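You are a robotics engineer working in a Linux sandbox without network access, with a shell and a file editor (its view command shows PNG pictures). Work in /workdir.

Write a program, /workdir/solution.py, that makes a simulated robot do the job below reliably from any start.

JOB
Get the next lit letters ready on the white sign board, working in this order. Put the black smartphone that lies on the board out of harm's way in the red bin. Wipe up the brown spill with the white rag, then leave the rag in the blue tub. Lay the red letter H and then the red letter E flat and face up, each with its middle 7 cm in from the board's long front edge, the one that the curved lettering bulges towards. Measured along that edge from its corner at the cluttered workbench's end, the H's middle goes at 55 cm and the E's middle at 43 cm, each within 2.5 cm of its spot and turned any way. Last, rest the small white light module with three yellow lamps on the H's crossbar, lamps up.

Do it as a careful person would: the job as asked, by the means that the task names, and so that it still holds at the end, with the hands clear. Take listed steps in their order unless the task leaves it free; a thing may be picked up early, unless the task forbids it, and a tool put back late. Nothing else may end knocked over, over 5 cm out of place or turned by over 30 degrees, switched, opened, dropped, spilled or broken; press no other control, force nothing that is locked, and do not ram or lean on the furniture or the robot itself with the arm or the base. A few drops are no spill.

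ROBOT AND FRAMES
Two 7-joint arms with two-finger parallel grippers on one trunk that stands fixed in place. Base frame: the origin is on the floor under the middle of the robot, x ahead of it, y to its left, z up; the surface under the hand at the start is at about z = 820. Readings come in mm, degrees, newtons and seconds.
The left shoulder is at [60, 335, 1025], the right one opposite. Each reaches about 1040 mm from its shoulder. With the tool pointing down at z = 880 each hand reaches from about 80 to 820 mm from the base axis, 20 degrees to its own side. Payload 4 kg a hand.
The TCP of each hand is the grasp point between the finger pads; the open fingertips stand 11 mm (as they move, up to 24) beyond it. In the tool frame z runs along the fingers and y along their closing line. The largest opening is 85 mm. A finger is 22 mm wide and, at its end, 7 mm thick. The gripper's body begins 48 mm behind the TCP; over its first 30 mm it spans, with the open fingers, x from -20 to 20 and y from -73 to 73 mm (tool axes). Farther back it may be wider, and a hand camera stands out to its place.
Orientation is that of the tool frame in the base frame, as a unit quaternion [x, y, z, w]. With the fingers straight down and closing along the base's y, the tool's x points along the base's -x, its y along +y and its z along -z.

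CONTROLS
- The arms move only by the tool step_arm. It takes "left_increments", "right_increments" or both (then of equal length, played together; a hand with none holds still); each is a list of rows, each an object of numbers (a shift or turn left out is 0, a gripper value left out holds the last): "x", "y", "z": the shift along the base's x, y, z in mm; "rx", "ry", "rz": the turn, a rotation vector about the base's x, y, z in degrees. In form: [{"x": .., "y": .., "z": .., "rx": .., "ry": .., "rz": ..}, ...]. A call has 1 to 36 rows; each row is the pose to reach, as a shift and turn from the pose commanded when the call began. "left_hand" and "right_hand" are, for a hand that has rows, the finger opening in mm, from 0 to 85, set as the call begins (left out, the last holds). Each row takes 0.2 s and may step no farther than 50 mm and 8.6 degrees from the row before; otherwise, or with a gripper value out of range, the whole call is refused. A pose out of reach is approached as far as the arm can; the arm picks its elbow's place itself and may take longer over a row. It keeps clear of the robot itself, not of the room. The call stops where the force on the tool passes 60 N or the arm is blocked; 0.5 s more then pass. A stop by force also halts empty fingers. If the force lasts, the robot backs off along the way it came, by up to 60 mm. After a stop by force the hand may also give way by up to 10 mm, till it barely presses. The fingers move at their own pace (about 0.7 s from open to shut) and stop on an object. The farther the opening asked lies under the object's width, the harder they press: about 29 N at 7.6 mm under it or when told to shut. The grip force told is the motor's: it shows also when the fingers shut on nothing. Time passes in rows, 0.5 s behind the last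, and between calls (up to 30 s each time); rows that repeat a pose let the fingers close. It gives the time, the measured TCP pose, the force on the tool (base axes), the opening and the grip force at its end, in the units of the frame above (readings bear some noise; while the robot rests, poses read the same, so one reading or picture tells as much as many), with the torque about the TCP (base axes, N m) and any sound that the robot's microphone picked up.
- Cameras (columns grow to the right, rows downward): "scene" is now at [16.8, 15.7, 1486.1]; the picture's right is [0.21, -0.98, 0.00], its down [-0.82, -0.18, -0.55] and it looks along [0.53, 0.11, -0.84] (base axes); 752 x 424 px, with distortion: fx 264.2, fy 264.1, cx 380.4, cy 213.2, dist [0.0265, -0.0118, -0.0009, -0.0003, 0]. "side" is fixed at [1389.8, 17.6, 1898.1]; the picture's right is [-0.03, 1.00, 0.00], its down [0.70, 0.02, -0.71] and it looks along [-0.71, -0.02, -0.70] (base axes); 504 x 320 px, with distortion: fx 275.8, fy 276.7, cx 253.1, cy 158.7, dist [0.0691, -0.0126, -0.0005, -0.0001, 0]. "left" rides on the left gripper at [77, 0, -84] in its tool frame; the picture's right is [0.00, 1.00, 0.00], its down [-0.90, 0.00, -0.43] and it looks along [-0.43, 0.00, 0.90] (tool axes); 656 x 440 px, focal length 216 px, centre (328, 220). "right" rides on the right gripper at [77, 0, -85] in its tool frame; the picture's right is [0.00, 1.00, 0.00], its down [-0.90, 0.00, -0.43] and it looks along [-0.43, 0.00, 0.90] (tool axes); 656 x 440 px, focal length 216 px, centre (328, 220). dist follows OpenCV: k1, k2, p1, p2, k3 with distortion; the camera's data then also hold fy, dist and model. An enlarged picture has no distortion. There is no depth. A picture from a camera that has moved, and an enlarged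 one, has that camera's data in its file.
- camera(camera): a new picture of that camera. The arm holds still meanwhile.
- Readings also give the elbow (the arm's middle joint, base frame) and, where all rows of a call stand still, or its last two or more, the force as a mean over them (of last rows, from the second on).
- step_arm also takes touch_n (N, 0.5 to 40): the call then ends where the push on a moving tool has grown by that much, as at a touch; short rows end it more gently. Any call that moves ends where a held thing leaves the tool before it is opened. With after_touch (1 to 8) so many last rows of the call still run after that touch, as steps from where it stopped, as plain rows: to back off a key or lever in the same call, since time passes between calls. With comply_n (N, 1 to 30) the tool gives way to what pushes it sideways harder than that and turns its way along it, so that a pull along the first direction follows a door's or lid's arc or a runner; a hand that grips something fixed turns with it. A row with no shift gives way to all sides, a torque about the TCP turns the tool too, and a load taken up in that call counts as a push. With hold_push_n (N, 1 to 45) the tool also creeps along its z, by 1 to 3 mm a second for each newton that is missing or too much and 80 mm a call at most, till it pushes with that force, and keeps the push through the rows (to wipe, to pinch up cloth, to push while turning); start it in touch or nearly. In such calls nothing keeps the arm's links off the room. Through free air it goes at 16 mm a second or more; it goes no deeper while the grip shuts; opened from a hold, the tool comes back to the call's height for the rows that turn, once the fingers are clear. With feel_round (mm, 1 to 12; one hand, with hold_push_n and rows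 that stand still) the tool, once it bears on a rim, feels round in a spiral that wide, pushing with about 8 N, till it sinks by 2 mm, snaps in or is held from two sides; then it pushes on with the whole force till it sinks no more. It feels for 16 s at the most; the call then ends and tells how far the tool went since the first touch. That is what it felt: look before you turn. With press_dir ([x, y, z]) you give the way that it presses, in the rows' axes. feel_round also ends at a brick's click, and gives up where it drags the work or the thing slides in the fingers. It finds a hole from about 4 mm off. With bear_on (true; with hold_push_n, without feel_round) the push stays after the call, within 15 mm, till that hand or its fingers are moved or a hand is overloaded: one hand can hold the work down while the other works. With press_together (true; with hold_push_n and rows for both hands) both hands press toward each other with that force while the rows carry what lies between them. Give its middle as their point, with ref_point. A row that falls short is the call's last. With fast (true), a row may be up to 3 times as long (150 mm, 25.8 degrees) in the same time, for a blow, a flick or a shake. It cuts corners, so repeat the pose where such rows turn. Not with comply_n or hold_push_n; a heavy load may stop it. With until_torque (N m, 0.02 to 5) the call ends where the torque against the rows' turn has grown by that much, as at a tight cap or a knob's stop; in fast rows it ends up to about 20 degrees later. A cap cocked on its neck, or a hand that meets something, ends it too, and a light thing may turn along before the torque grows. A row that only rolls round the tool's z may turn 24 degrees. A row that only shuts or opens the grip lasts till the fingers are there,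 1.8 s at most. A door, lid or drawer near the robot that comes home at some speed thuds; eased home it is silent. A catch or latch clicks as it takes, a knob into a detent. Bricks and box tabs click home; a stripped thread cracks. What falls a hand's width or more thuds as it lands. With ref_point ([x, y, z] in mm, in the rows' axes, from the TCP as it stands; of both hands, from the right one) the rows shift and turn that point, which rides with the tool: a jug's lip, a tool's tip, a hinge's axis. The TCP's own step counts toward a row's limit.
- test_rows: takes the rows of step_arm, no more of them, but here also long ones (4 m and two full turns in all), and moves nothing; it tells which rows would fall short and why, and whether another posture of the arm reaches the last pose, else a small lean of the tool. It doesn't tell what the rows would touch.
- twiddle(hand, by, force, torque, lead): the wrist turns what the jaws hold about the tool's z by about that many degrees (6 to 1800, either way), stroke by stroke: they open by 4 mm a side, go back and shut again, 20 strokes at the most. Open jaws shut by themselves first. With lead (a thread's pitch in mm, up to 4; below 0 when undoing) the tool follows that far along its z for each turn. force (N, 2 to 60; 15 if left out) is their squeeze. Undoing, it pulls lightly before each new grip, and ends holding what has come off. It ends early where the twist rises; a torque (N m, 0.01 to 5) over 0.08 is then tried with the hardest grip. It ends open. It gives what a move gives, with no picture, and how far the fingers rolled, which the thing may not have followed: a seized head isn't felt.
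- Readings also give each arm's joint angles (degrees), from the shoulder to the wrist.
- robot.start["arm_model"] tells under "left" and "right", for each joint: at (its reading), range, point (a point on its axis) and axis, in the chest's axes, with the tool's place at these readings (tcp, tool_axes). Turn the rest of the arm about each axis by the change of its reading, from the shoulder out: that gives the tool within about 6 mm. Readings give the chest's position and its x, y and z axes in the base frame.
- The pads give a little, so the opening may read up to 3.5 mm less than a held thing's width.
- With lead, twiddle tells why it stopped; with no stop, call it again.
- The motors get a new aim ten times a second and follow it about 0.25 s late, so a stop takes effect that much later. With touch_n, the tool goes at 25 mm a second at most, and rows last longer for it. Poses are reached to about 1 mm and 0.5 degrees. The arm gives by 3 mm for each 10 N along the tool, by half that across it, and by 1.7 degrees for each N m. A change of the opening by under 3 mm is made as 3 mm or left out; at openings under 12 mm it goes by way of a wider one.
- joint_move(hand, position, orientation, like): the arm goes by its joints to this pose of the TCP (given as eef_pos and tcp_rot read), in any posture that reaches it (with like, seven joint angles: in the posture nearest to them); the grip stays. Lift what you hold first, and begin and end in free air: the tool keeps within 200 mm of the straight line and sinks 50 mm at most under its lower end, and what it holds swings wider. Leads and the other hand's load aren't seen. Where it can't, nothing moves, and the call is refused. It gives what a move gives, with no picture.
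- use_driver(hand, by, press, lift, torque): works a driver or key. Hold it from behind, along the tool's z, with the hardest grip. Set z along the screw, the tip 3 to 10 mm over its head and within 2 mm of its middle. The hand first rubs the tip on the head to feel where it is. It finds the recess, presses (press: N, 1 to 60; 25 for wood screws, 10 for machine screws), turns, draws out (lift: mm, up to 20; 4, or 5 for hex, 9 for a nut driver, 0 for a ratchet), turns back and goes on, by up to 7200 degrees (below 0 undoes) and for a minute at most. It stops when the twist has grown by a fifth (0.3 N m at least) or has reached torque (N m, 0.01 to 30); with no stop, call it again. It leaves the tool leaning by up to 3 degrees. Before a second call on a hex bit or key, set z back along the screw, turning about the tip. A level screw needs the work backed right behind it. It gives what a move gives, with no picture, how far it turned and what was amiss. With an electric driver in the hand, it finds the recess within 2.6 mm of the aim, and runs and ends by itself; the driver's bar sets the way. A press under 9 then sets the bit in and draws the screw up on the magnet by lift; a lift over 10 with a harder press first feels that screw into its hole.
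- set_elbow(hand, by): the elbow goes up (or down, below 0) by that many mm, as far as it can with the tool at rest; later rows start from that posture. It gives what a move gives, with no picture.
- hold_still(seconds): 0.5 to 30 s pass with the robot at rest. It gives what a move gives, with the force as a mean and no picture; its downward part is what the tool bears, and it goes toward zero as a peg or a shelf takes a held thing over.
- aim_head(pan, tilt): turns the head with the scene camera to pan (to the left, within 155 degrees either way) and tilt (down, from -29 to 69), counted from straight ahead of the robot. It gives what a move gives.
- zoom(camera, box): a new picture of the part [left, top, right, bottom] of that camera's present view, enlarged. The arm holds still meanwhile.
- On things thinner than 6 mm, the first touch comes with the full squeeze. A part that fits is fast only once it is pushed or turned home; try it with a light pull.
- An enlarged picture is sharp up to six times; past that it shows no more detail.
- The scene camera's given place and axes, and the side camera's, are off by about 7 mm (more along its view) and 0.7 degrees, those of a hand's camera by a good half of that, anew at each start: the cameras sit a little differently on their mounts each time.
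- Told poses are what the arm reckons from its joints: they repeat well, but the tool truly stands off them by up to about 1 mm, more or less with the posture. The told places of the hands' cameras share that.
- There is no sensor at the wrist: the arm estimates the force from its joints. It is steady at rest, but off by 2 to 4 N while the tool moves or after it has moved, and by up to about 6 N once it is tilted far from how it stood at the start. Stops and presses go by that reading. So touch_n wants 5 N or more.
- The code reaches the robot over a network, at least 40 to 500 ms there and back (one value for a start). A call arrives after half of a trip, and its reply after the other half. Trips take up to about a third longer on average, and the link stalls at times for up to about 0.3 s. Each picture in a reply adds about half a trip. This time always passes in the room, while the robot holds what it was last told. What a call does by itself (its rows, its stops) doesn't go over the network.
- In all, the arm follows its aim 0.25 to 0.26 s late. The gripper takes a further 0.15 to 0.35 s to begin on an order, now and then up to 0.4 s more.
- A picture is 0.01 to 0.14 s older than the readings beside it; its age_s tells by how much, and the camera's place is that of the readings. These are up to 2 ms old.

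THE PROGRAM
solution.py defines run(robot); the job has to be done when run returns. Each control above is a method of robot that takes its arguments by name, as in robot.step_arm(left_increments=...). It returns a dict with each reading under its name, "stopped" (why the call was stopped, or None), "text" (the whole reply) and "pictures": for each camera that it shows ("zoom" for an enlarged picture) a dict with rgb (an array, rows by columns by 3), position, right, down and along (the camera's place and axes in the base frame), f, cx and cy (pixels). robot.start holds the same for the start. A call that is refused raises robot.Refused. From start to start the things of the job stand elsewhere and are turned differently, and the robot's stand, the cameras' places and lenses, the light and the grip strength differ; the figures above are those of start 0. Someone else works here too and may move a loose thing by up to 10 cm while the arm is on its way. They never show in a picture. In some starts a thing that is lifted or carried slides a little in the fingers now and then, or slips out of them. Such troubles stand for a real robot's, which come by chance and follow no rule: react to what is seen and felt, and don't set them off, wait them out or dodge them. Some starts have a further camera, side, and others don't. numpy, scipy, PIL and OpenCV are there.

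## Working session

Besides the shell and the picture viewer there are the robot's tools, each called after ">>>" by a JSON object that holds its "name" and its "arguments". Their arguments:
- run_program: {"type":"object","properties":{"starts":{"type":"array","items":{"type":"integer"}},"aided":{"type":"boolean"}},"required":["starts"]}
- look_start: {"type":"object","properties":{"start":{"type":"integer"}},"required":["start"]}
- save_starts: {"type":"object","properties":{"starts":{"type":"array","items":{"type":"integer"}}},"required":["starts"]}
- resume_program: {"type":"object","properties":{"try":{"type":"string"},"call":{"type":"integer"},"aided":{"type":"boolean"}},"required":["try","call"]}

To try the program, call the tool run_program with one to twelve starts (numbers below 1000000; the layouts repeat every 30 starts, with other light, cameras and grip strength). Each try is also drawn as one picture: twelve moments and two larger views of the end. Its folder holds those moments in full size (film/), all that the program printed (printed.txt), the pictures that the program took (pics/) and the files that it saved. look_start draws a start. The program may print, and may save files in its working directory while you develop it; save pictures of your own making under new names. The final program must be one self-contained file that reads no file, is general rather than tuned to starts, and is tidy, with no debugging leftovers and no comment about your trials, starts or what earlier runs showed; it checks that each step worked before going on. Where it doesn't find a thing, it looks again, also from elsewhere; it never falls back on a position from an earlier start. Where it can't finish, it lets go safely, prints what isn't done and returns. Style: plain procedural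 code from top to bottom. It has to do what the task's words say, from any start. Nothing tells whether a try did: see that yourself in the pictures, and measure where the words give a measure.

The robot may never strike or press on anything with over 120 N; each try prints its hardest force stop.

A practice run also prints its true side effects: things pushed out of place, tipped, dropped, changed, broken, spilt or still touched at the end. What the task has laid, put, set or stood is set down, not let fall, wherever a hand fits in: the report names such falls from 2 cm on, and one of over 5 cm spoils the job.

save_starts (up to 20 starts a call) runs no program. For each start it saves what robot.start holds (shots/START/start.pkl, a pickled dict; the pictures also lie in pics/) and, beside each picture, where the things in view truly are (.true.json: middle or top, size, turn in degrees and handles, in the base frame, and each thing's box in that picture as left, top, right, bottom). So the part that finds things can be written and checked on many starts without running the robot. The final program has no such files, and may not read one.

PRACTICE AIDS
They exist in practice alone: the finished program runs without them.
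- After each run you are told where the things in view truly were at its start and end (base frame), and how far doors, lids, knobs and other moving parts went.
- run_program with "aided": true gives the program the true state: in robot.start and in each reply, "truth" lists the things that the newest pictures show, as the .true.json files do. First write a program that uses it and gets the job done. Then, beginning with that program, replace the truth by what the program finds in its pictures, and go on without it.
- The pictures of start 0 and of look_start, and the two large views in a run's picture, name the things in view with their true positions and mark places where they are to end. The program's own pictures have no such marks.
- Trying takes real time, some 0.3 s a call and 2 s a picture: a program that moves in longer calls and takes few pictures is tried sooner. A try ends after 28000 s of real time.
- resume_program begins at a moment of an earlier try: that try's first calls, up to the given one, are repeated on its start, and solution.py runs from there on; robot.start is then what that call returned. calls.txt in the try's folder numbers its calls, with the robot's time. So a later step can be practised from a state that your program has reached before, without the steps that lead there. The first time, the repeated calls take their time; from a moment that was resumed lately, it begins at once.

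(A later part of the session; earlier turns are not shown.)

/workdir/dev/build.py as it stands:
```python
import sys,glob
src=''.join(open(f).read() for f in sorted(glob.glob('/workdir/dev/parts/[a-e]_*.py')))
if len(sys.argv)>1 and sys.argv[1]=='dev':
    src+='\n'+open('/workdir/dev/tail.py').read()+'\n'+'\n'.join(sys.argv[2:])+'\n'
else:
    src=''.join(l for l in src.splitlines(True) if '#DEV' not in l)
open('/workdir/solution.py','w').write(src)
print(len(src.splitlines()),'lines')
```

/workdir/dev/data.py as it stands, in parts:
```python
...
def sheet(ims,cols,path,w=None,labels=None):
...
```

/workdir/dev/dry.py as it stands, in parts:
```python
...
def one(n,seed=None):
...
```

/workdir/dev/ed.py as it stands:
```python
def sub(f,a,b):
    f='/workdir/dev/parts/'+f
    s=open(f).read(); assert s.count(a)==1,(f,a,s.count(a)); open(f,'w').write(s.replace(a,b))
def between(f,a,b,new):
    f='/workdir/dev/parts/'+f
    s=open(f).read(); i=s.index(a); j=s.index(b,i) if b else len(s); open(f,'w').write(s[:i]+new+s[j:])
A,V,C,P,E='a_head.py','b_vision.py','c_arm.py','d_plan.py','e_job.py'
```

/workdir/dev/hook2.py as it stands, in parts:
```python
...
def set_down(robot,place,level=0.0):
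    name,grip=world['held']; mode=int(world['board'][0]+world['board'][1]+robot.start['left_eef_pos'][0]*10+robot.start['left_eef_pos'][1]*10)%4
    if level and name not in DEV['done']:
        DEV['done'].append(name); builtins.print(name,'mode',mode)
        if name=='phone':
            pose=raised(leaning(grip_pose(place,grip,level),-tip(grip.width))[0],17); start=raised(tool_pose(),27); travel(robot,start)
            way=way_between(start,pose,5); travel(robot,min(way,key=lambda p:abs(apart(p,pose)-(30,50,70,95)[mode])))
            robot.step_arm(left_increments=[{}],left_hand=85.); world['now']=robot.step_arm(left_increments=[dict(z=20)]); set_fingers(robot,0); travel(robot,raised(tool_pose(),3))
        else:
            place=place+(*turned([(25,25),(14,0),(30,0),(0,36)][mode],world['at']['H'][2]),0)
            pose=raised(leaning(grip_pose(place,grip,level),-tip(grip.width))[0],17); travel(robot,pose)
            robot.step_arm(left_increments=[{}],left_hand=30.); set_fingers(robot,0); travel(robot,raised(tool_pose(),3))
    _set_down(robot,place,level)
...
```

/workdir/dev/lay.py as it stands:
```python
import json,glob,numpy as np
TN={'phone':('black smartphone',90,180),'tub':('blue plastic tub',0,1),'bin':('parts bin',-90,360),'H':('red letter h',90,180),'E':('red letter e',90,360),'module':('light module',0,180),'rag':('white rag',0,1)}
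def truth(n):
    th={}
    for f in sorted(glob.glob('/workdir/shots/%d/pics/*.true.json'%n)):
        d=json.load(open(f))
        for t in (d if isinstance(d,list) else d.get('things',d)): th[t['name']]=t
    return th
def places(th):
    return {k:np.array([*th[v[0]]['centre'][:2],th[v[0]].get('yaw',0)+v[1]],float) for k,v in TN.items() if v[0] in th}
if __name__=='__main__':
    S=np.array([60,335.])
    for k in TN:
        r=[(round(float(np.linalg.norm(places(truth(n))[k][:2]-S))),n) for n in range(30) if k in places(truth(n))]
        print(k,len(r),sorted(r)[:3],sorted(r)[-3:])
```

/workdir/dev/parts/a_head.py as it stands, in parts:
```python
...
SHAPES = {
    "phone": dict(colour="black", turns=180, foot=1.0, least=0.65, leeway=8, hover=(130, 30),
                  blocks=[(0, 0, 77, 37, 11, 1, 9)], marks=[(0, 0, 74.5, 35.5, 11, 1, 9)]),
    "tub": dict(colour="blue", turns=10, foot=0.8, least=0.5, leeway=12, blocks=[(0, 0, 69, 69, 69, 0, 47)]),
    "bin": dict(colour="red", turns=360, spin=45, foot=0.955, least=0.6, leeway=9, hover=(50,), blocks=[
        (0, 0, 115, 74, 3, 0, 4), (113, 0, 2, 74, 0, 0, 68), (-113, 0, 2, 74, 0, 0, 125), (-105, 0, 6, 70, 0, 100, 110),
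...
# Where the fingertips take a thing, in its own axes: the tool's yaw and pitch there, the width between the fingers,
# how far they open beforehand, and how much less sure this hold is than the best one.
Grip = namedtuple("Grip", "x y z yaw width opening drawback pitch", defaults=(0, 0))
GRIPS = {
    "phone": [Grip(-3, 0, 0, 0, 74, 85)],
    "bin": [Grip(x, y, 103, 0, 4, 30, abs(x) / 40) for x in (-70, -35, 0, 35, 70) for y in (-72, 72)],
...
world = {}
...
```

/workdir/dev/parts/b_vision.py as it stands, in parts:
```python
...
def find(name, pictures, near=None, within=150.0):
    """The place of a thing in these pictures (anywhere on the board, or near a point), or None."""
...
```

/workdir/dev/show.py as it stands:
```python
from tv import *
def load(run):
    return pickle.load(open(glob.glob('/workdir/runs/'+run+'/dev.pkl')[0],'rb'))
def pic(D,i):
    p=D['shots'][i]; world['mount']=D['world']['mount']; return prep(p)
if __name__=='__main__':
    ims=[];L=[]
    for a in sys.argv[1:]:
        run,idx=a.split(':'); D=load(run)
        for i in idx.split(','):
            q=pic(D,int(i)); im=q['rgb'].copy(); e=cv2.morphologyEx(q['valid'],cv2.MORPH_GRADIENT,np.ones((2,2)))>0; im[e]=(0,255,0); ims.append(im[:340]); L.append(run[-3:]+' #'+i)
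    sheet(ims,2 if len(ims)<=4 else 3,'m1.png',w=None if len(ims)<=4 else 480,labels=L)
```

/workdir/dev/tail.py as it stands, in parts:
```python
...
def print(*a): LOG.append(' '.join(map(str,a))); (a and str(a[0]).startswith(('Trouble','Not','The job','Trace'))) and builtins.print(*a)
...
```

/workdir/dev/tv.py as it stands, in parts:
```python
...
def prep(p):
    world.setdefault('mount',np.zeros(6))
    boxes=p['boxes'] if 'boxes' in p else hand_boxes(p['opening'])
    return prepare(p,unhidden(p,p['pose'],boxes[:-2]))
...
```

```bash
cd /workdir/runs; for s in 504 365 394; do echo == $s; sed -n '/put the phone/,/put the bin back/p' 035_start$s/log.txt | cut -c1-110; done; python3 -c "
import cv2,numpy as np
cv2.imwrite('/workdir/dev/m1.png',np.hstack([cv2.imread('/workdir/runs/035_start%d/ortho.png'%s) for s in (504,365)]))"
```

```text
== 504
== put the phone in the bin t=84
  #16 bin [498 726 360] moved 0 [0.99, 0.98, 0.98] err -0.3 -1.2 0.0
  floor covered 0.0
  #18 phone [624 482   4] moved 1 [0.87, 0.87, 0.87] err 0.9 -1.3 -0.2
  moved? phone [-1.2  0.2  0.2] 0.88 0.88
phone (-28, 0, 0, 0, 74, 85, 0, 0) level 0.1
  moved? phone [-1.2  0.6 -0.5] 0.82 0.83
  opening 74.1
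phone set down 1.7 [296. 403. 845.  13.  -0.   0.]
  #21 phone [323 409  14] moved 1 [0.84, 0.83, 0.83] err -0.9 -1.0 0.2
  moved? phone [ 0.6  0.2 -0.2] 0.88 0.88
phone (-28, 0, -10, 0, 74, 85, 0, 0) level 1.0
  moved? phone [ 1.7  0.2 -0.2] 0.85 0.84
  opening 73.5
  moved? bin [ 5.1 -0.3 -0.2] 0.95 0.96
in bin [-0.3  0.   1.4 -0.1  0.   0. ] [486. 726. 839.  -0.  -0.   0.]
  narrowed 66.0
  #25 bin [498 724   0] moved 1 [0.86, 0.86, 0.86] err -0.8 -1.5 0.0
  floor covered 0.34
== put the bin back t=147
== 365
== put the phone in the bin t=86
  #16 bin [697 728 586] moved 0 [0.99, 0.99, 0.99] err -0.5 -2.5 -0.1
  floor covered 0.0
  #18 phone [680 366 296] moved 0 [0.93, 0.93, 0.93] err -0.3 -2.2 -0.8
  moved? phone [0.  0.  0.2] 0.91 0.91
phone (-28, 0, 0, 0, 74, 85, 0, 0) level 0.0
  moved? phone [-0.2  0.4  0. ] 0.88 0.88
  opening 74.1
phone set down 0.6 [563. 502. 845. -50.  -0.  -0.]
  #21 phone [581 481 310] moved 1 [0.88, 0.88, 0.88] err 0.6 -2.4 -0.3
  moved? phone [-0.4  0.6  0.3] 0.9 0.9
phone (-28, 0, -10, 0, 74, 85, 0, 0) level -0.1
  moved? phone [ 0.   0.4 -0.2] 0.89 0.89
  opening 74.1
  moved? bin [0. 0. 0.] 0.0 0.0
in bin [0.3 0.8 0.7 0.2 0.4 0.3] [672. 702. 839.  46.  -0.   0.]
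  narrowed 65.9
  #25 bin [698 727 586] moved 1 [0.87, 0.87, 0.87] err -0.9 -2.7 0.1
  floor covered 0.34
== put the bin back t=147
== 394
== put the phone in the bin t=88
  #13 bin [511 724 135] moved 0 [0.99, 0.99, 0.99] err -0.4 0.2 0.5
  floor covered 0.0
  #15 phone [697 455 339] moved 1 [0.93, 0.93, 0.39] err -0.1 0.3 0.4
  moved? phone [0.  0.4 0. ] 0.91 0.91
phone (-28, 0, 0, 0, 74, 85, 0, 0) level -0.6
  moved? phone [0.  1.  0.3] 0.88 0.89
  opening 74.1
phone set down 0.0 [342. 392. 845.  11.  -0.   0.]
  #18 phone [370 398  10] moved 1 [0.87, 0.87, 0.87] err -0.4 1.0 0.2
  moved? phone [ 0.4  0.6 -0.6] 0.9 0.9
phone (-28, 0, -10, 0, 74, 85, 0, 0) level -0.4
  moved? phone [0.2 0.4 0. ] 0.88 0.88
  opening 74.1
  moved? bin [-0.3  0.  -0.3] 0.95 0.96
in bin [ 0.2  0.   0.9 -0.1  0.   0. ] [491. 744. 839. -45.  -0.   0.]
  narrowed 66.1
  #22 bin [511 725 134] moved 1 [0.86, 0.86, 0.86] err -0.1 0.9 0.2
  floor covered 0.35
== put the bin back t=161
```

View /workdir/dev/m1.png

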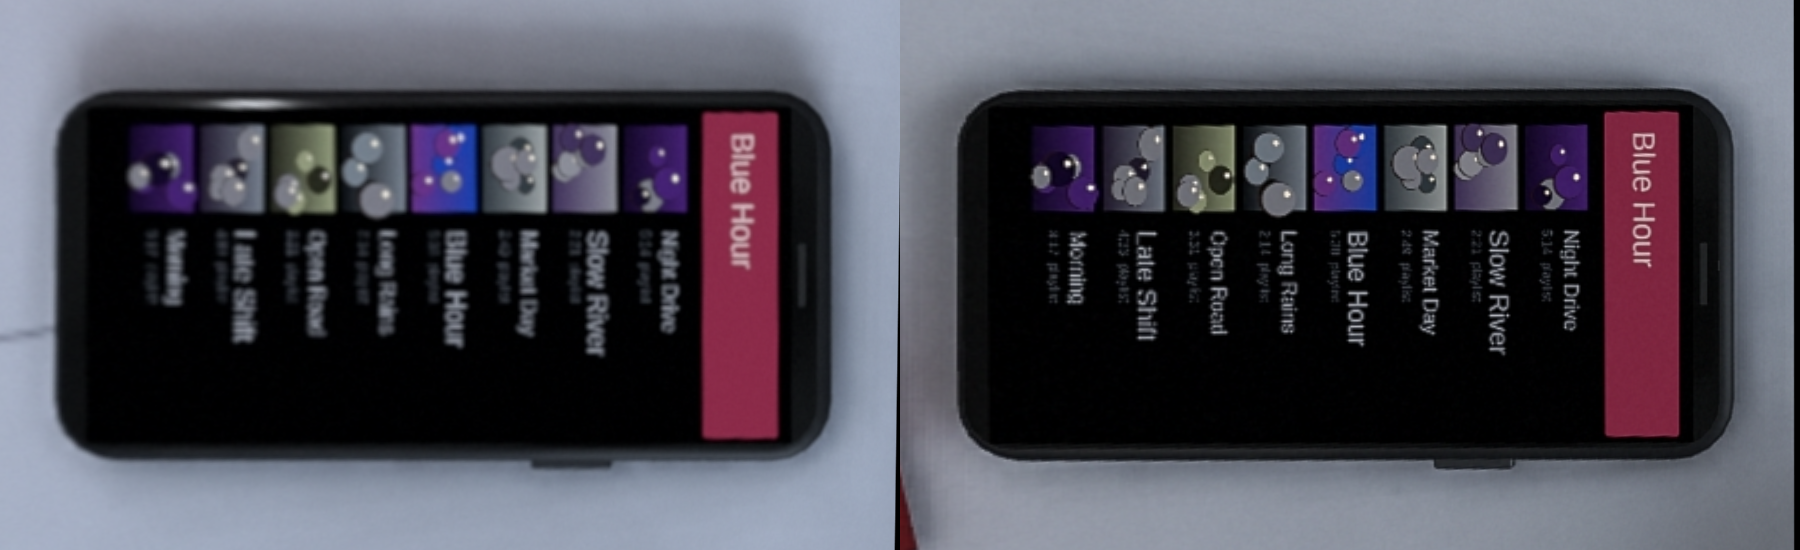

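```bash
cd /workdir/dev; cat > fix4.py <<'EOF'
from ed import *
sub(A,'''"phone": [Grip(-3, 0, 0, 0, 74, 85)],''','''"phone": [Grip(-8, 0, 0, 0, 74, 85), Grip(-22, 0, 0, 0, 74, 85, 3), Grip(-36, 0, 0, 0, 74, 85, 6)],''')
sub(A,'''# how far they open beforehand, and how much less sure this hold is than the best one.
''','''# how far they open beforehand, and how much less sure this hold is than the best one.
# The phone is taken behind its middle, since its side button sits just ahead of it.
''')
EOF
python3 fix4.py; python3 dry.py > dry.new; grep -c FAIL dry.new; sed -i 's/(30,50,70,95)\[mode\]/(85,100,70,95)[mode]/' hook2.py; python3 build.py dev "$(cat hook2.py)"
cat > short.py <<'EOF'
import sys,glob,re
for d in sorted(glob.glob('/workdir/runs/%s_*'%sys.argv[1])):
    L=open(d+'/log.txt').read().splitlines()
    print('==',d[-12:],L[-1])
    for l in L:
        if re.match(r'(phone|module|H|E|rag|bin) (\(|set)|Trouble|Not|Trace|in bin',l): print('   ',l[:110])
EOF
```

```text
0
1379 lines
```

>>> {"name": "run_program", "arguments": {"starts": [501,503,509,506,508,500], "aided": true}}

```text
start 501: the program ran to its end; ended at 528 s after 331 calls; force stops 0; side effects: none; picture: runs/036_start501/film.png
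truly, at the start (base frame, mm): black smartphone middle [704.0, 307.0, 825.0], turned 124.0 degrees; parts bin middle [818.0, 665.0, 883.0], turned 147.0 degrees; white rag middle [505.0, 148.0, 827.0], its own corners [[437.0, 143.0, 822.0], [458.0, 118.0, 821.0], [540.0, 91.0, 821.0], [508.0, 89.0, 827.0]], 52% lying open; blue plastic tub middle [670.0, 140.0, 843.0], turned -90.0 degrees; red letter h middle [295.0, 607.0, 825.0], turned -90.0 degrees; sign board top [590.0, 200.0, 820.0], turned -90.0 degrees; red letter e middle [253.0, 393.0, 825.0], turned -90.0 degrees; light module middle [493.0, 284.0, 822.0], turned -54.0 degrees; curled blue liner scrap middle [355.0, -119.0, 834.0], its own corners [[388.0, -192.0, 837.0], [385.0, -89.0, 829.0], [389.0, -87.0, 827.0], [388.0, -187.0, 837.0]], 66% lying open; self-adhesive light strip middle [484.0, -90.0, 829.0], its own corners [[452.0, -95.0, 821.0], [831.0, 45.0, 823.0], [831.0, 45.0, 829.0], [451.0, -100.0, 821.0]], 98% lying open; blue backing liner middle [485.0, -90.0, 829.0], its own corners [[412.0, -79.0, 826.0], [830.0, 46.0, 823.0], [830.0, 46.0, 829.0], [411.0, -83.0, 822.0]], 99% lying open
truly, at the end (base frame, mm): black smartphone middle [824.0, 666.0, 829.0], turned 147.0 degrees; parts bin middle [819.0, 664.0, 883.0], turned 146.0 degrees; white rag middle [505.0, 148.0, 827.0], its own corners [[437.0, 143.0, 822.0], [458.0, 118.0, 821.0], [540.0, 91.0, 821.0], [508.0, 89.0, 827.0]], 52% lying open; blue plastic tub middle [670.0, 140.0, 843.0], turned -90.0 degrees; red letter h middle [249.0, 140.0, 825.0], turned -140.0 degrees; sign board top [590.0, 200.0, 820.0], turned -90.0 degrees; red letter e middle [249.0, 19.0, 825.0], turned 110.0 degrees; light module middle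 [213.0, 113.0, 829.0], turned 40.0 degrees; curled blue liner scrap middle [355.0, -119.0, 834.0], its own corners [[388.0, -192.0, 837.0], [385.0, -89.0, 829.0], [389.0, -87.0, 827.0], [388.0, -187.0, 837.0]], 66% lying open; self-adhesive light strip middle [484.0, -90.0, 829.0], its own corners [[452.0, -95.0, 821.0], [831.0, 45.0, 823.0], [831.0, 45.0, 829.0], [451.0, -100.0, 821.0]], 98% lying open; blue backing liner middle [485.0, -90.0, 829.0], its own corners [[412.0, -79.0, 826.0], [830.0, 46.0, 823.0], [830.0, 46.0, 829.0], [411.0, -83.0, 822.0]], 99% lying open
truly, parts that move: black smartphone side button slides from 0 (shut) to 1 (open) mm: -0 at the start, -0 to -0 on the way, -0 at the end
phone mode 3
Trouble: the phone is no longer in the fingers.
Trouble: the phone is no longer in the fingers.
Trouble: the E is no longer in the fingers.
module mode 3
Trouble: the module is no longer in the fingers.
Trouble: the module has been moved.
Trouble: the module has been moved.
Trouble: the module has been moved.
Trouble: the module has been moved.
Trouble: the module has been moved.
Trouble: the module has been moved.
Trouble: the module has been moved.
Trouble: the module has been moved.
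Trouble: the module has been moved.
Not done: rest the module on the H.

start 503: the program ran to its end; ended at 327 s after 193 calls; force stops 0; side effects: none; picture: runs/036_start503/film.png
truly, at the start (base frame, mm): black smartphone middle [623.0, 398.0, 825.0], turned 89.0 degrees; parts bin middle [769.0, 659.0, 883.0], turned -46.0 degrees; white rag middle [505.0, 148.0, 827.0], its own corners [[437.0, 143.0, 822.0], [458.0, 118.0, 821.0], [540.0, 91.0, 821.0], [508.0, 89.0, 827.0]], 52% lying open; blue plastic tub middle [698.0, 209.0, 843.0], turned -156.0 degrees; red letter h middle [283.0, 577.0, 825.0], turned -90.0 degrees; sign board top [590.0, 200.0, 820.0], turned -90.0 degrees; red letter e middle [265.0, 454.0, 825.0], turned -90.0 degrees; light module middle [368.0, 471.0, 823.0], turned 40.0 degrees; curled blue liner scrap middle [355.0, -119.0, 834.0], its own corners [[388.0, -192.0, 837.0], [385.0, -89.0, 829.0], [389.0, -87.0, 827.0], [388.0, -187.0, 837.0]], 66% lying open; self-adhesive light strip middle [484.0, -90.0, 829.0], its own corners [[452.0, -95.0, 821.0], [831.0, 45.0, 823.0], [831.0, 45.0, 829.0], [451.0, -100.0, 821.0]], 98% lying open; blue backing liner middle [485.0, -90.0, 829.0], its own corners [[412.0, -79.0, 826.0], [830.0, 46.0, 823.0], [830.0, 46.0, 829.0], [411.0, -83.0, 822.0]], 99% lying open
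truly, at the end (base frame, mm): black smartphone middle [755.0, 642.0, 829.0], turned 133.0 degrees; parts bin middle [770.0, 658.0, 883.0], turned -47.0 degrees; white rag middle [505.0, 148.0, 827.0], its own corners [[437.0, 143.0, 822.0], [458.0, 118.0, 821.0], [540.0, 91.0, 821.0], [508.0, 89.0, 827.0]], 52% lying open; blue plastic tub middle [698.0, 209.0, 843.0], turned -156.0 degrees; red letter h middle [248.0, 137.0, 825.0], turned -140.0 degrees; sign board top [590.0, 200.0, 820.0], turned -90.0 degrees; red letter e middle [247.0, 18.0, 825.0], turned 110.0 degrees; light module middle [246.0, 137.0, 832.0], turned 40.0 degrees; curled blue liner scrap middle [355.0, -119.0, 834.0], its own corners [[388.0, -192.0, 837.0], [385.0, -89.0, 829.0], [389.0, -87.0, 827.0], [388.0, -187.0, 837.0]], 66% lying open; self-adhesive light strip middle [484.0, -90.0, 829.0], its own corners [[452.0, -95.0, 821.0], [831.0, 45.0, 823.0], [831.0, 45.0, 829.0], [451.0, -100.0, 821.0]], 98% lying open; blue backing liner middle [485.0, -90.0, 829.0], its own corners [[412.0, -79.0, 826.0], [830.0, 46.0, 823.0], [830.0, 46.0, 829.0], [411.0, -83.0, 822.0]], 99% lying open
truly, parts that move: black smartphone side button slides from 0 (shut) to 1 (open) mm: -0 at the start, -0 to -0 on the way, -0 at the end
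phone mode 0
Trouble: the phone is no longer in the fingers.
module mode 0
Trouble: the module is no longer in the fingers.
The job is done.

start 509: the program ran to its end; ended at 817 s after 409 calls; force stops 0; side effects: led module tipped; picture: runs/036_start509/film.png
truly, at the start (base frame, mm): black smartphone middle [642.0, 509.0, 825.0], turned 84.0 degrees; parts bin middle [671.0, 876.0, 883.0], turned 173.0 degrees; white rag middle [505.0, 298.0, 827.0], its own corners [[437.0, 293.0, 822.0], [458.0, 268.0, 821.0], [540.0, 241.0, 821.0], [508.0, 239.0, 827.0]], 52% lying open; blue plastic tub middle [670.0, 290.0, 843.0], turned -90.0 degrees; red letter h middle [263.0, 620.0, 825.0], turned -90.0 degrees; sign board top [590.0, 350.0, 820.0], turned -90.0 degrees; red letter e middle [221.0, 511.0, 825.0], turned -90.0 degrees; light module middle [218.0, 407.0, 822.0], turned -134.0 degrees; curled blue liner scrap middle [355.0, 31.0, 834.0], its own corners [[388.0, -42.0, 837.0], [385.0, 61.0, 829.0], [389.0, 63.0, 827.0], [388.0, -37.0, 837.0]], 66% lying open; blue backing liner middle [485.0, 60.0, 829.0], its own corners [[412.0, 71.0, 826.0], [830.0, 196.0, 823.0], [830.0, 196.0, 829.0], [411.0, 67.0, 822.0]], 99% lying open; self-adhesive light strip middle [484.0, 60.0, 829.0], its own corners [[452.0, 55.0, 821.0], [831.0, 195.0, 823.0], [831.0, 195.0, 829.0], [451.0, 50.0, 821.0]], 98% lying open
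truly, at the end (base frame, mm): black smartphone middle [676.0, 881.0, 830.0], turned 173.0 degrees; parts bin middle [671.0, 877.0, 883.0], turned 173.0 degrees; white rag middle [505.0, 298.0, 827.0], its own corners [[437.0, 293.0, 822.0], [458.0, 268.0, 821.0], [540.0, 241.0, 821.0], [508.0, 239.0, 827.0]], 52% lying open; blue plastic tub middle [670.0, 290.0, 843.0], turned -90.0 degrees; red letter h middle [248.0, 289.0, 826.0], turned -100.0 degrees; red letter e middle [248.0, 170.0, 825.0], turned -130.0 degrees; light module middle [229.0, 242.0, 829.0], turned 44.0 degrees; curled blue liner scrap middle [355.0, 31.0, 834.0], its own corners [[388.0, -42.0, 837.0], [385.0, 61.0, 829.0], [389.0, 63.0, 827.0], [388.0, -37.0, 837.0]], 66% lying open; blue backing liner middle [485.0, 60.0, 829.0], its own corners [[412.0, 71.0, 826.0], [830.0, 196.0, 823.0], [830.0, 196.0, 829.0], [411.0, 67.0, 822.0]], 99% lying open; self-adhesive light strip middle [484.0, 60.0, 829.0], its own corners [[452.0, 55.0, 821.0], [831.0, 195.0, 823.0], [831.0, 195.0, 829.0], [451.0, 50.0, 821.0]], 98% lying open
truly, parts that move: black smartphone side button slides from 0 (shut) to 1 (open) mm: -0 at the start, -0 to -0 on the way, -0 at the end
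phone mode 3
Trouble: the phone is no longer in the fingers.
module mode 3
Trouble: the module is no longer in the fingers.
Trouble: the module is nowhere to be seen.
Trouble: the module is nowhere to be seen.
Trouble: the module is nowhere to be seen.
Trouble: the module is nowhere to be seen.
Trouble: the module is nowhere to be seen.
Trouble: the module is nowhere to be seen.
Trouble: the module is nowhere to be seen.
Trouble: the module is nowhere to be seen.
Trouble: the module is nowhere to be seen.
Not done: rest the module on the H.

start 506: the program ran to its end; ended at 294 s after 146 calls; force stops 0; side effects: none; picture: runs/036_start506/film.png
truly, at the start (base frame, mm): black smartphone middle [695.0, 494.0, 825.0], turned 26.0 degrees; parts bin middle [594.0, 785.0, 883.0], turned -145.0 degrees; white rag middle [505.0, 248.0, 827.0], its own corners [[437.0, 243.0, 822.0], [458.0, 218.0, 821.0], [540.0, 191.0, 821.0], [508.0, 189.0, 827.0]], 52% lying open; blue plastic tub middle [670.0, 240.0, 843.0], turned -90.0 degrees; red letter h middle [316.0, 620.0, 825.0], turned -90.0 degrees; sign board top [590.0, 300.0, 820.0], turned -90.0 degrees; red letter e middle [258.0, 510.0, 825.0], turned -90.0 degrees; light module middle [292.0, 370.0, 823.0], turned -94.0 degrees; curled blue liner scrap middle [355.0, -19.0, 834.0], its own corners [[388.0, -92.0, 837.0], [385.0, 11.0, 829.0], [389.0, 13.0, 827.0], [388.0, -87.0, 837.0]], 66% lying open; self-adhesive light strip middle [484.0, 10.0, 829.0], its own corners [[452.0, 5.0, 821.0], [831.0, 145.0, 823.0], [831.0, 145.0, 829.0], [451.0, 1.0, 821.0]], 98% lying open; blue backing liner middle [485.0, 10.0, 829.0], its own corners [[412.0, 21.0, 826.0], [830.0, 146.0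, 823.0], [830.0, 146.0, 829.0], [411.0, 17.0, 822.0]], 99% lying open
truly, at the end (base frame, mm): black smartphone middle [651.0, 455.0, 831.0], turned 73.0 degrees; parts bin middle [594.0, 785.0, 883.0], turned -145.0 degrees; white rag middle [505.0, 248.0, 827.0], its own corners [[437.0, 243.0, 822.0], [458.0, 218.0, 821.0], [540.0, 191.0, 821.0], [508.0, 189.0, 827.0]], 52% lying open; blue plastic tub middle [670.0, 240.0, 843.0], turned -90.0 degrees; red letter h middle [316.0, 620.0, 825.0], turned -90.0 degrees; sign board top [590.0, 300.0, 820.0], turned -90.0 degrees; red letter e middle [661.0, 371.0, 825.0], turned 15.0 degrees; light module middle [292.0, 370.0, 823.0], turned -94.0 degrees; black smartphone side button middle [638.0, 497.0, 826.0], slid to -0.0 (shut 0.0, open 1.0); silver foil pouch middle [906.0, 460.0, 823.0]; light strip reel middle [859.0, 101.0, 826.0], turned -90.0 degrees
truly, parts that move: black smartphone side button slides from 0 (shut) to 1 (open) mm: -0 at the start, -0 to -0 on the way, -0 at the end
phone mode 0
Trouble: the phone is no longer in the fingers.
Trouble: a finger came down on the phone or on something beside it.
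Trouble: a finger came down on the phone or on something beside it.
Trouble: a finger came down on the phone or on something beside it.
Trouble: a finger came down on the phone or on something beside it.
Trouble: a finger came down on the phone or on something beside it.
Trouble: a finger came down on the phone or on something beside it.
Trouble: a finger came down on the phone or on something beside it.
Trouble: a finger came down on the phone or on something beside it.
Trouble: a finger came down on the phone or on something beside it.
Not done: put the phone in the bin; put the bin back; wipe up the spill; leave the rag in the tub; lay the H; lay the E; rest the module on the H.

start 508: the program ran to its end; ended at 260 s after 163 calls; force stops 0; side effects: none; picture: runs/036_start508/film.png
truly, at the start (base frame, mm): black smartphone middle [719.0, 445.0, 825.0], turned -166.0 degrees; parts bin middle [657.0, 718.0, 883.0], turned 48.0 degrees; white rag middle [555.0, 248.0, 827.0], its own corners [[487.0, 243.0, 822.0], [508.0, 218.0, 821.0], [590.0, 191.0, 821.0], [558.0, 189.0, 827.0]], 52% lying open; blue plastic tub middle [720.0, 240.0, 843.0], turned -90.0 degrees; red letter h middle [347.0, 563.0, 825.0], turned -90.0 degrees; sign board top [640.0, 300.0, 820.0], turned -90.0 degrees; red letter e middle [311.0, 382.0, 826.0], turned -90.0 degrees; light module middle [460.0, 207.0, 822.0], turned -61.0 degrees; curled blue liner scrap middle [405.0, -19.0, 834.0], its own corners [[438.0, -92.0, 837.0], [435.0, 11.0, 829.0], [439.0, 13.0, 827.0], [438.0, -87.0, 837.0]], 66% lying open; self-adhesive light strip middle [534.0, 10.0, 829.0], its own corners [[502.0, 5.0, 821.0], [881.0, 145.0, 823.0], [881.0, 145.0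, 829.0], [501.0, 0.0, 821.0]], 98% lying open; blue backing liner middle [535.0, 10.0, 829.0], its own corners [[462.0, 21.0, 826.0], [880.0, 146.0, 823.0], [880.0, 146.0, 829.0], [461.0, 17.0, 822.0]], 99% lying open
truly, at the end (base frame, mm): black smartphone middle [658.0, 718.0, 829.0], turned -131.0 degrees; parts bin middle [658.0, 718.0, 883.0], turned 48.0 degrees; white rag middle [555.0, 248.0, 827.0], its own corners [[487.0, 243.0, 822.0], [508.0, 218.0, 821.0], [590.0, 191.0, 821.0], [558.0, 189.0, 827.0]], 52% lying open; blue plastic tub middle [720.0, 240.0, 843.0], turned -90.0 degrees; red letter h middle [298.0, 239.0, 826.0], turned -109.0 degrees; sign board top [640.0, 300.0, 820.0], turned -90.0 degrees; red letter e middle [300.0, 118.0, 825.0], turned -131.0 degrees; light module middle [300.0, 239.0, 833.0], turned -109.0 degrees; curled blue liner scrap middle [405.0, -19.0, 834.0], its own corners [[438.0, -92.0, 837.0], [435.0, 11.0, 829.0], [439.0, 13.0, 827.0], [438.0, -87.0, 837.0]], 66% lying open; self-adhesive light strip middle [534.0, 10.0, 829.0], its own corners [[502.0, 5.0, 821.0], [881.0, 145.0, 823.0], [881.0, 145.0, 829.0], [501.0, 0.0, 821.0]], 98% lying open; blue backing liner middle [535.0, 10.0, 829.0], its own corners [[462.0, 21.0, 826.0], [880.0, 146.0, 823.0], [880.0, 146.0, 829.0], [461.0, 17.0, 822.0]], 99% lying open
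truly, parts that move: black smartphone side button slides from 0 (shut) to 1 (open) mm: -0 at the start, -0 to -0 on the way, -0 at the end
phone mode 2
Trouble: the phone is no longer in the fingers.
module mode 2
Trouble: the module is no longer in the fingers.
The job is done.

start 500: the program ran to its end; ended at 738 s after 400 calls; force stops 0; side effects: led module tipped; picture: runs/036_start500/film.png
truly, at the start (base frame, mm): black smartphone middle [596.0, 499.0, 825.0], turned 105.0 degrees; parts bin middle [650.0, 681.0, 882.0], turned -77.0 degrees; white rag middle [455.0, 248.0, 827.0], its own corners [[387.0, 243.0, 822.0], [408.0, 218.0, 821.0], [490.0, 191.0, 821.0], [458.0, 189.0, 827.0]], 52% lying open; blue plastic tub middle [643.0, 348.0, 843.0], turned 4.0 degrees; red letter h middle [244.0, 705.0, 825.0], turned -90.0 degrees; sign board top [540.0, 300.0, 820.0], turned -90.0 degrees; red letter e middle [192.0, 555.0, 825.0], turned -90.0 degrees; light module middle [328.0, 497.0, 823.0], turned 148.0 degrees; blue backing liner middle [435.0, 10.0, 829.0], its own corners [[362.0, 21.0, 826.0], [780.0, 146.0, 823.0], [780.0, 146.0, 829.0], [361.0, 17.0, 822.0]], 99% lying open; self-adhesive light strip middle [434.0, 10.0, 829.0], its own corners [[402.0, 5.0, 821.0], [781.0, 145.0, 823.0], [781.0, 145.0, 829.0], [401.0, 0.0, 821.0]], 98% lying open; curled blue liner scrap middle [305.0, -19.0, 834.0], its own corners [[338.0, -92.0, 837.0], [335.0, 11.0, 829.0], [339.0, 13.0, 827.0], [338.0, -87.0, 837.0]], 66% lying open
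truly, at the end (base frame, mm): black smartphone middle [626.0, 673.0, 829.0], turned 103.0 degrees; parts bin middle [651.0, 679.0, 883.0], turned -77.0 degrees; white rag middle [455.0, 248.0, 827.0], its own corners [[387.0, 243.0, 822.0], [408.0, 218.0, 821.0], [490.0, 191.0, 821.0], [458.0, 189.0, 827.0]], 52% lying open; blue plastic tub middle [643.0, 348.0, 843.0], turned 4.0 degrees; red letter h middle [199.0, 239.0, 826.0], turned -120.0 degrees; sign board top [540.0, 300.0, 820.0], turned -90.0 degrees; red letter e middle [200.0, 118.0, 825.0], turned -140.0 degrees; light module middle [208.0, 231.0, 833.0], turned 50.0 degrees; curled blue liner scrap middle [305.0, -19.0, 834.0], its own corners [[338.0, -92.0, 837.0], [335.0, 11.0, 829.0], [339.0, 13.0, 827.0], [338.0, -87.0, 837.0]], 66% lying open; blue backing liner middle [435.0, 10.0, 829.0], its own corners [[362.0, 21.0, 826.0], [780.0, 146.0, 823.0], [780.0, 146.0, 829.0], [361.0, 17.0, 822.0]], 99% lying open; self-adhesive light strip middle [434.0, 10.0, 829.0], its own corners [[402.0, 5.0, 821.0], [781.0, 145.0, 823.0], [781.0, 145.0, 829.0], [401.0, 0.0, 821.0]], 98% lying open; small black relay middle [604.0, -624.0, 814.0], turned -86.0 degrees
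truly, parts that move: black smartphone side button slides from 0 (shut) to 1 (open) mm: -0 at the start, -0 to -0 on the way, -0 at the end
Trouble: the E is no longer in the fingers.
phone mode 1
Trouble: the phone is no longer in the fingers.
module mode 1
Trouble: the module is no longer in the fingers.
Trouble: the module is no longer in the fingers.
Trouble: the module is nowhere to be seen.
Trouble: the module is nowhere to be seen.
Trouble: the module is nowhere to be seen.
Trouble: the module is nowhere to be seen.
Trouble: the module is nowhere to be seen.
Trouble: the module is nowhere to be seen.
Trouble: the module is nowhere to be seen.
Trouble: the module is nowhere to be seen.
Not done: rest the module on the H.
```

```bash
cd /workdir/dev; python3 build.py; cd /workdir/runs; echo == 506; sed -n '/phone is no longer/,$p' 036_start506/log.txt | head -14 | cut -c1-120; for s in 501 509 500; do echo == $s;  sed -n '/module is no longer/,$p' 036_start$s/log.txt | head -16 | cut -c1-120; done
```

```text
1307 lines
== 506
Trouble: the phone is no longer in the fingers.
  #17 bin [595 783 125] moved 0 [0.98, 0.98, 0.98] err 0.7 -1.7 0.3
  floor covered 0.0
  #18 phone [650 453 162] moved 8 [0.9, 0.9, 0.9] err -0.3 -1.4 0.5
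  moved? phone [-0.2 -0.6 -1.4] 0.82 0.81
phone (-22, 0, 0, 180, 74, 85, 3, 0) level 9.7
Trouble: a finger came down on the phone or on something beside it.
  #20 bin [594 783 125] moved 0 [0.98, 0.98, 0.98] err 0.4 -1.7 0.5
  floor covered 0.0
  #21 phone [650 452 162] moved 0 [0.89, 0.89, 0.89] err -0.3 -1.8 0.2
  moved? phone [-1.9  0.2  0.6] 0.84 0.85
phone (-36, 0, 0, 180, 74, 85, 6, 0) level 9.9
Trouble: a finger came down on the phone or on something beside it.
  #23 bin [595 783 485] moved 0 [0.98, 0.98, 0.98] err 0.6 -1.5 0.3
== 501
Trouble: the module is no longer in the fingers.
  #53 H [248 139 130] moved 0 [0.86, 0.35, 0.0] err -0.8 -1.4 0.0
  #54 E [249  18 200] moved 0 [0.92, 0.52, 0.39] err -0.4 -0.9 0.0
  #55 module [212 112  42] moved 9 [0.77, 0.27, 0.27] err -1.1 -1.2 2.5
  #55 H [248 139 130] moved 0 [0.88, 0.88, 0.34] err -0.7 -1.2 0.0
  #56 module [215 114  41] moved 3 [0.62, 0.51, 0.45] err 1.6 0.8 0.6
  moved? module [0.9 0.7 0. ] 0.51 0.52
module (-13, 0, 0, 180, 15, 26, 8.25, 0) level -0.1
  moved? module [ 3.9  3.9 -1.9] 0.0 0.23
Trouble: the module has been moved.
  #59 H [248 139 130] moved 0 [0.87, 0.86, 0.35] err -0.7 -1.0 0.3
  #60 E [248  18 200] moved 0 [0.92, 0.51, 0.51] err -0.7 -0.7 0.3
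  #61 module [212 112  42] moved 3 [0.78, 0.27, 0.26] err -0.7 -1.1 2.5
  #61 H [249 139 130] moved 0 [0.88, 0.88, 0.35] err -0.4 -1.1 0.0
  #62 module [214 114  41] moved 3 [0.62, 0.46, 0.28] err 1.5 0.6 0.6
  moved? module [ 0.9  0.7 -0.6] 0.52 0.53
== 509
Trouble: the module is no longer in the fingers.
  #49 H [247 290 170] moved 1 [0.9, 0.5, 0.32] err -1.1 1.4 0.0
  #50 E [247 171 320] moved 0 [0.95, 0.5, 0.5] err -0.6 0.9 0.3
  #51 module UNSEEN  [] 
  #52 module UNSEEN  [] 
  #53 module UNSEEN  [] 
  #60 module UNSEEN  [0.17] 
Trouble: the module is nowhere to be seen.
  #61 H [247 290 170] moved 0 [0.91, 0.51, 0.28] err -0.9 1.1 0.0
  #62 E [247 171 320] moved 0 [0.95, 0.49, 0.49] err -0.6 0.9 0.3
  #63 module UNSEEN  [] 
  #64 module UNSEEN  [] 
  #65 module UNSEEN  [] 
  #72 module UNSEEN  [] 
Trouble: the module is nowhere to be seen.
  #73 H [247 290 170] moved 0 [0.91, 0.51, 0.29] err -0.9 1.4 0.0
== 500
Trouble: the module is no longer in the fingers.
  #52 H [199 238 150] moved 1 [0.87, 0.49, 0.37] err -0.0 -0.7 0.3
  #53 E [199 117 310] moved 0 [0.94, 0.58, 0.31] err -1.3 -1.0 -0.3
  #54 module [184 245  57] moved 6 [0.83, 0.28, 0.28] err -1.1 -1.2 0.9
  #54 H [199 238 150] moved 0 [0.86, 0.42, 0.37] err -0.0 -0.7 0.0
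  #55 module [184 245  57] moved 0 [0.8, 0.28, 0.28] err -0.9 -1.3 0.9
  moved? module [0.  0.4 0. ] 0.81 0.82
  moved? module [ 0.4 -0.4  0. ] 0.8 0.82
  opening 44.0
Trouble: the module is no longer in the fingers.
  #58 H [198 239 150] moved 1 [0.84, 0.5, 0.35] err -1.3 0.1 0.0
  #59 E [199 117 310] moved 0 [0.93, 0.52, 0.31] err -1.0 -0.7 0.0
  #60 module UNSEEN  [] 
  #61 module UNSEEN  [] 
  #62 module UNSEEN  [] 
  #69 module UNSEEN  [] 
```

```bash
cd /workdir/dev; python3 show.py '036*506:18' '036*501:55,58' '036*509:49' '036*500:57,58'
```

```text
(no output)
```

View /workdir/dev/m1.png

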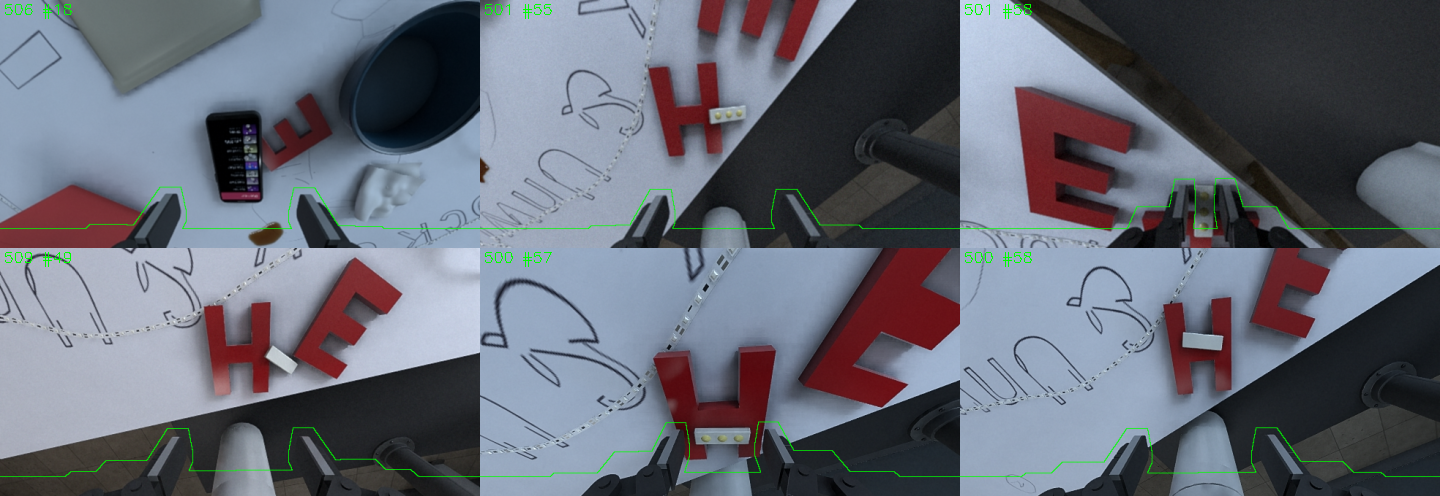

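```bash
cd /workdir/runs; sed -n '/lay a rest/,/phone is no longer/p' 036_start506/log.txt | cut -c1-120; cd /workdir/dev; cat > t5.py <<'EOF'
from show import *
D=load('036*506'); world.update(D['world'])
for i in (13,14,15,16,17,18,19):
    p=D['shots'][i]; th={t['name']:t for t in p['truth']}
    print(i,p['tag'],np.round(p['at']['E']),th.get('red letter e',{}).get('centre'),th.get('red letter e',{}).get('yaw'), find('E',[prep(p)],p['at']['E']),world['merits'])
# how well is a face-down module seen in the cloth map?
SHAPES['back']=dict(colour='cloth',turns=180,foot=1.0,least=0.0,leeway=4,blocks=[(0,0,22,7.5,0,0,6)])
ims=[]
for run,idx in (('036*509',(49,51,52,53)),('036*500',(58,60,61,62))):
    D=load(run); world.update(D['world'])
    for i in idx:
        p=D['shots'][i]; q=prep(p); th={t['name']:t for t in p['truth']}; t=th['light module']
        pl=find('back',[q],np.array(t['centre'],float)); print(run,i,np.round(pl,1),t['centre'],t['yaw'],t.get('tilt'),world['merits'])
        ims.append(np.dstack([(q['cloth']*q['valid']*255).astype(np.uint8)]*3)[:340])
sheet(ims,4,'m1.png',w=400)
EOF
python3 t5.py
```

```text
== lay a rest for the phone t=51
  #8 phone [696 493 116] moved 1 [0.91, 0.91, 0.91] err 1.2 -0.8 0.1
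  #9 E [259 508   0] moved 1 [0.88, 0.55, 0.54] err 0.6 -1.8 -0.3
  moved? E [0.3 0.3 0.6] 0.91 0.91
E (0, 4.5, 0, 0, 56, 76, 0, 0) level 2.9
  moved? E [-0.3  0.5  0.9] 0.92 0.92
  opening 56.0
E set down 6.8 [577. 398. 840.  40.  -0.   0.]
  #12 E [581 394  40] moved 1 [0.93, 0.93, 0.45] err 1.5 -1.3 0.3
== put the phone in the bin t=81
  #13 bin [594 783 125] moved 0 [0.98, 0.98, 0.98] err 0.5 -1.8 0.5
  floor covered 0.0
  #14 phone [696 492 116] moved 1 [0.9, 0.9, 0.9] err 1.4 -1.6 0.1
  moved? phone [ 0.2  0.  -0.5] 0.86 0.86
phone (-8, 0, 0, 180, 74, 85, 0, 0) level 0.4
  moved? phone [-0.8 -0.2  0.8] 0.87 0.87
  opening 74.0
Trouble: the phone is no longer in the fingers.
13 put the phone in the bin [581. 394.  40.] [579.0, 395.0, 825.0] -50.0 [579.6875  392.96875 398.75   ] [0.83, 0.82, 0.49]
14 put the phone in the bin [581. 394.  40.] [579.0, 395.0, 825.0] -50.0 [580.20833333 393.95833333  40.3125    ] [0.9, 0.9, 0.9]
15 put the phone in the bin [581. 394.  40.] [579.0, 395.0, 825.0] -50.0 [580.41666667 393.38541667  40.9375    ] [0.94, 0.94, 0.4]
16 put the phone in the bin [581. 394.  40.] [579.0, 395.0, 825.0] -50.0 [580.41666667 393.125       41.5625    ] [0.95, 0.68, 0.68]
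17 put the phone in the bin [581. 394.  40.] [661.0, 372.0, 825.0] 15.0 None [0.69, 0.27, 0.27]
18 put the phone in the bin [581. 394.  40.] [661.0, 372.0, 825.0] 15.0 [662.29166667 369.32291667 103.125     ] [0.78, 0.22, 0.13]
19 put the phone in the bin [581. 394.  40.] [661.0, 372.0, 825.0] 15.0 [662.76041667 369.79166667 102.1875    ] [0.77, 0.47, 0.47]
036*509 49 [227.7 243.1  45. ] [229.0, 242.0, 829.0] 44.0 164 [0.84, 0.51, 0.27]
036*509 51 [227.  243.5  46.2] [229.0, 242.0, 829.0] 44.0 164 [0.88, 0.57, 0.17]
036*509 52 [226.  241.5  43.8] [229.0, 242.0, 829.0] 44.0 164 [0.67, 0.54, 0.46]
036*509 53 [226.8 242.   44.4] [229.0, 242.0, 829.0] 44.0 164 [0.62, 0.53, 0.35]
036*500 58 [206.1 230.7  50.6] [208.0, 231.0, 833.0] 50.0 179 [0.96, 0.96, 0.96]
036*500 60 [204.8 231.7  50.6] [208.0, 231.0, 833.0] 50.0 179 [0.94, 0.34, 0.29]
036*500 61 [205.8 230.   50.6] [208.0, 231.0, 833.0] 50.0 179 [0.94, 0.94, 0.26]
036*500 62 [207. 231.  50.] [208.0, 231.0, 833.0] 50.0 179 [0.94, 0.41, 0.25]
```

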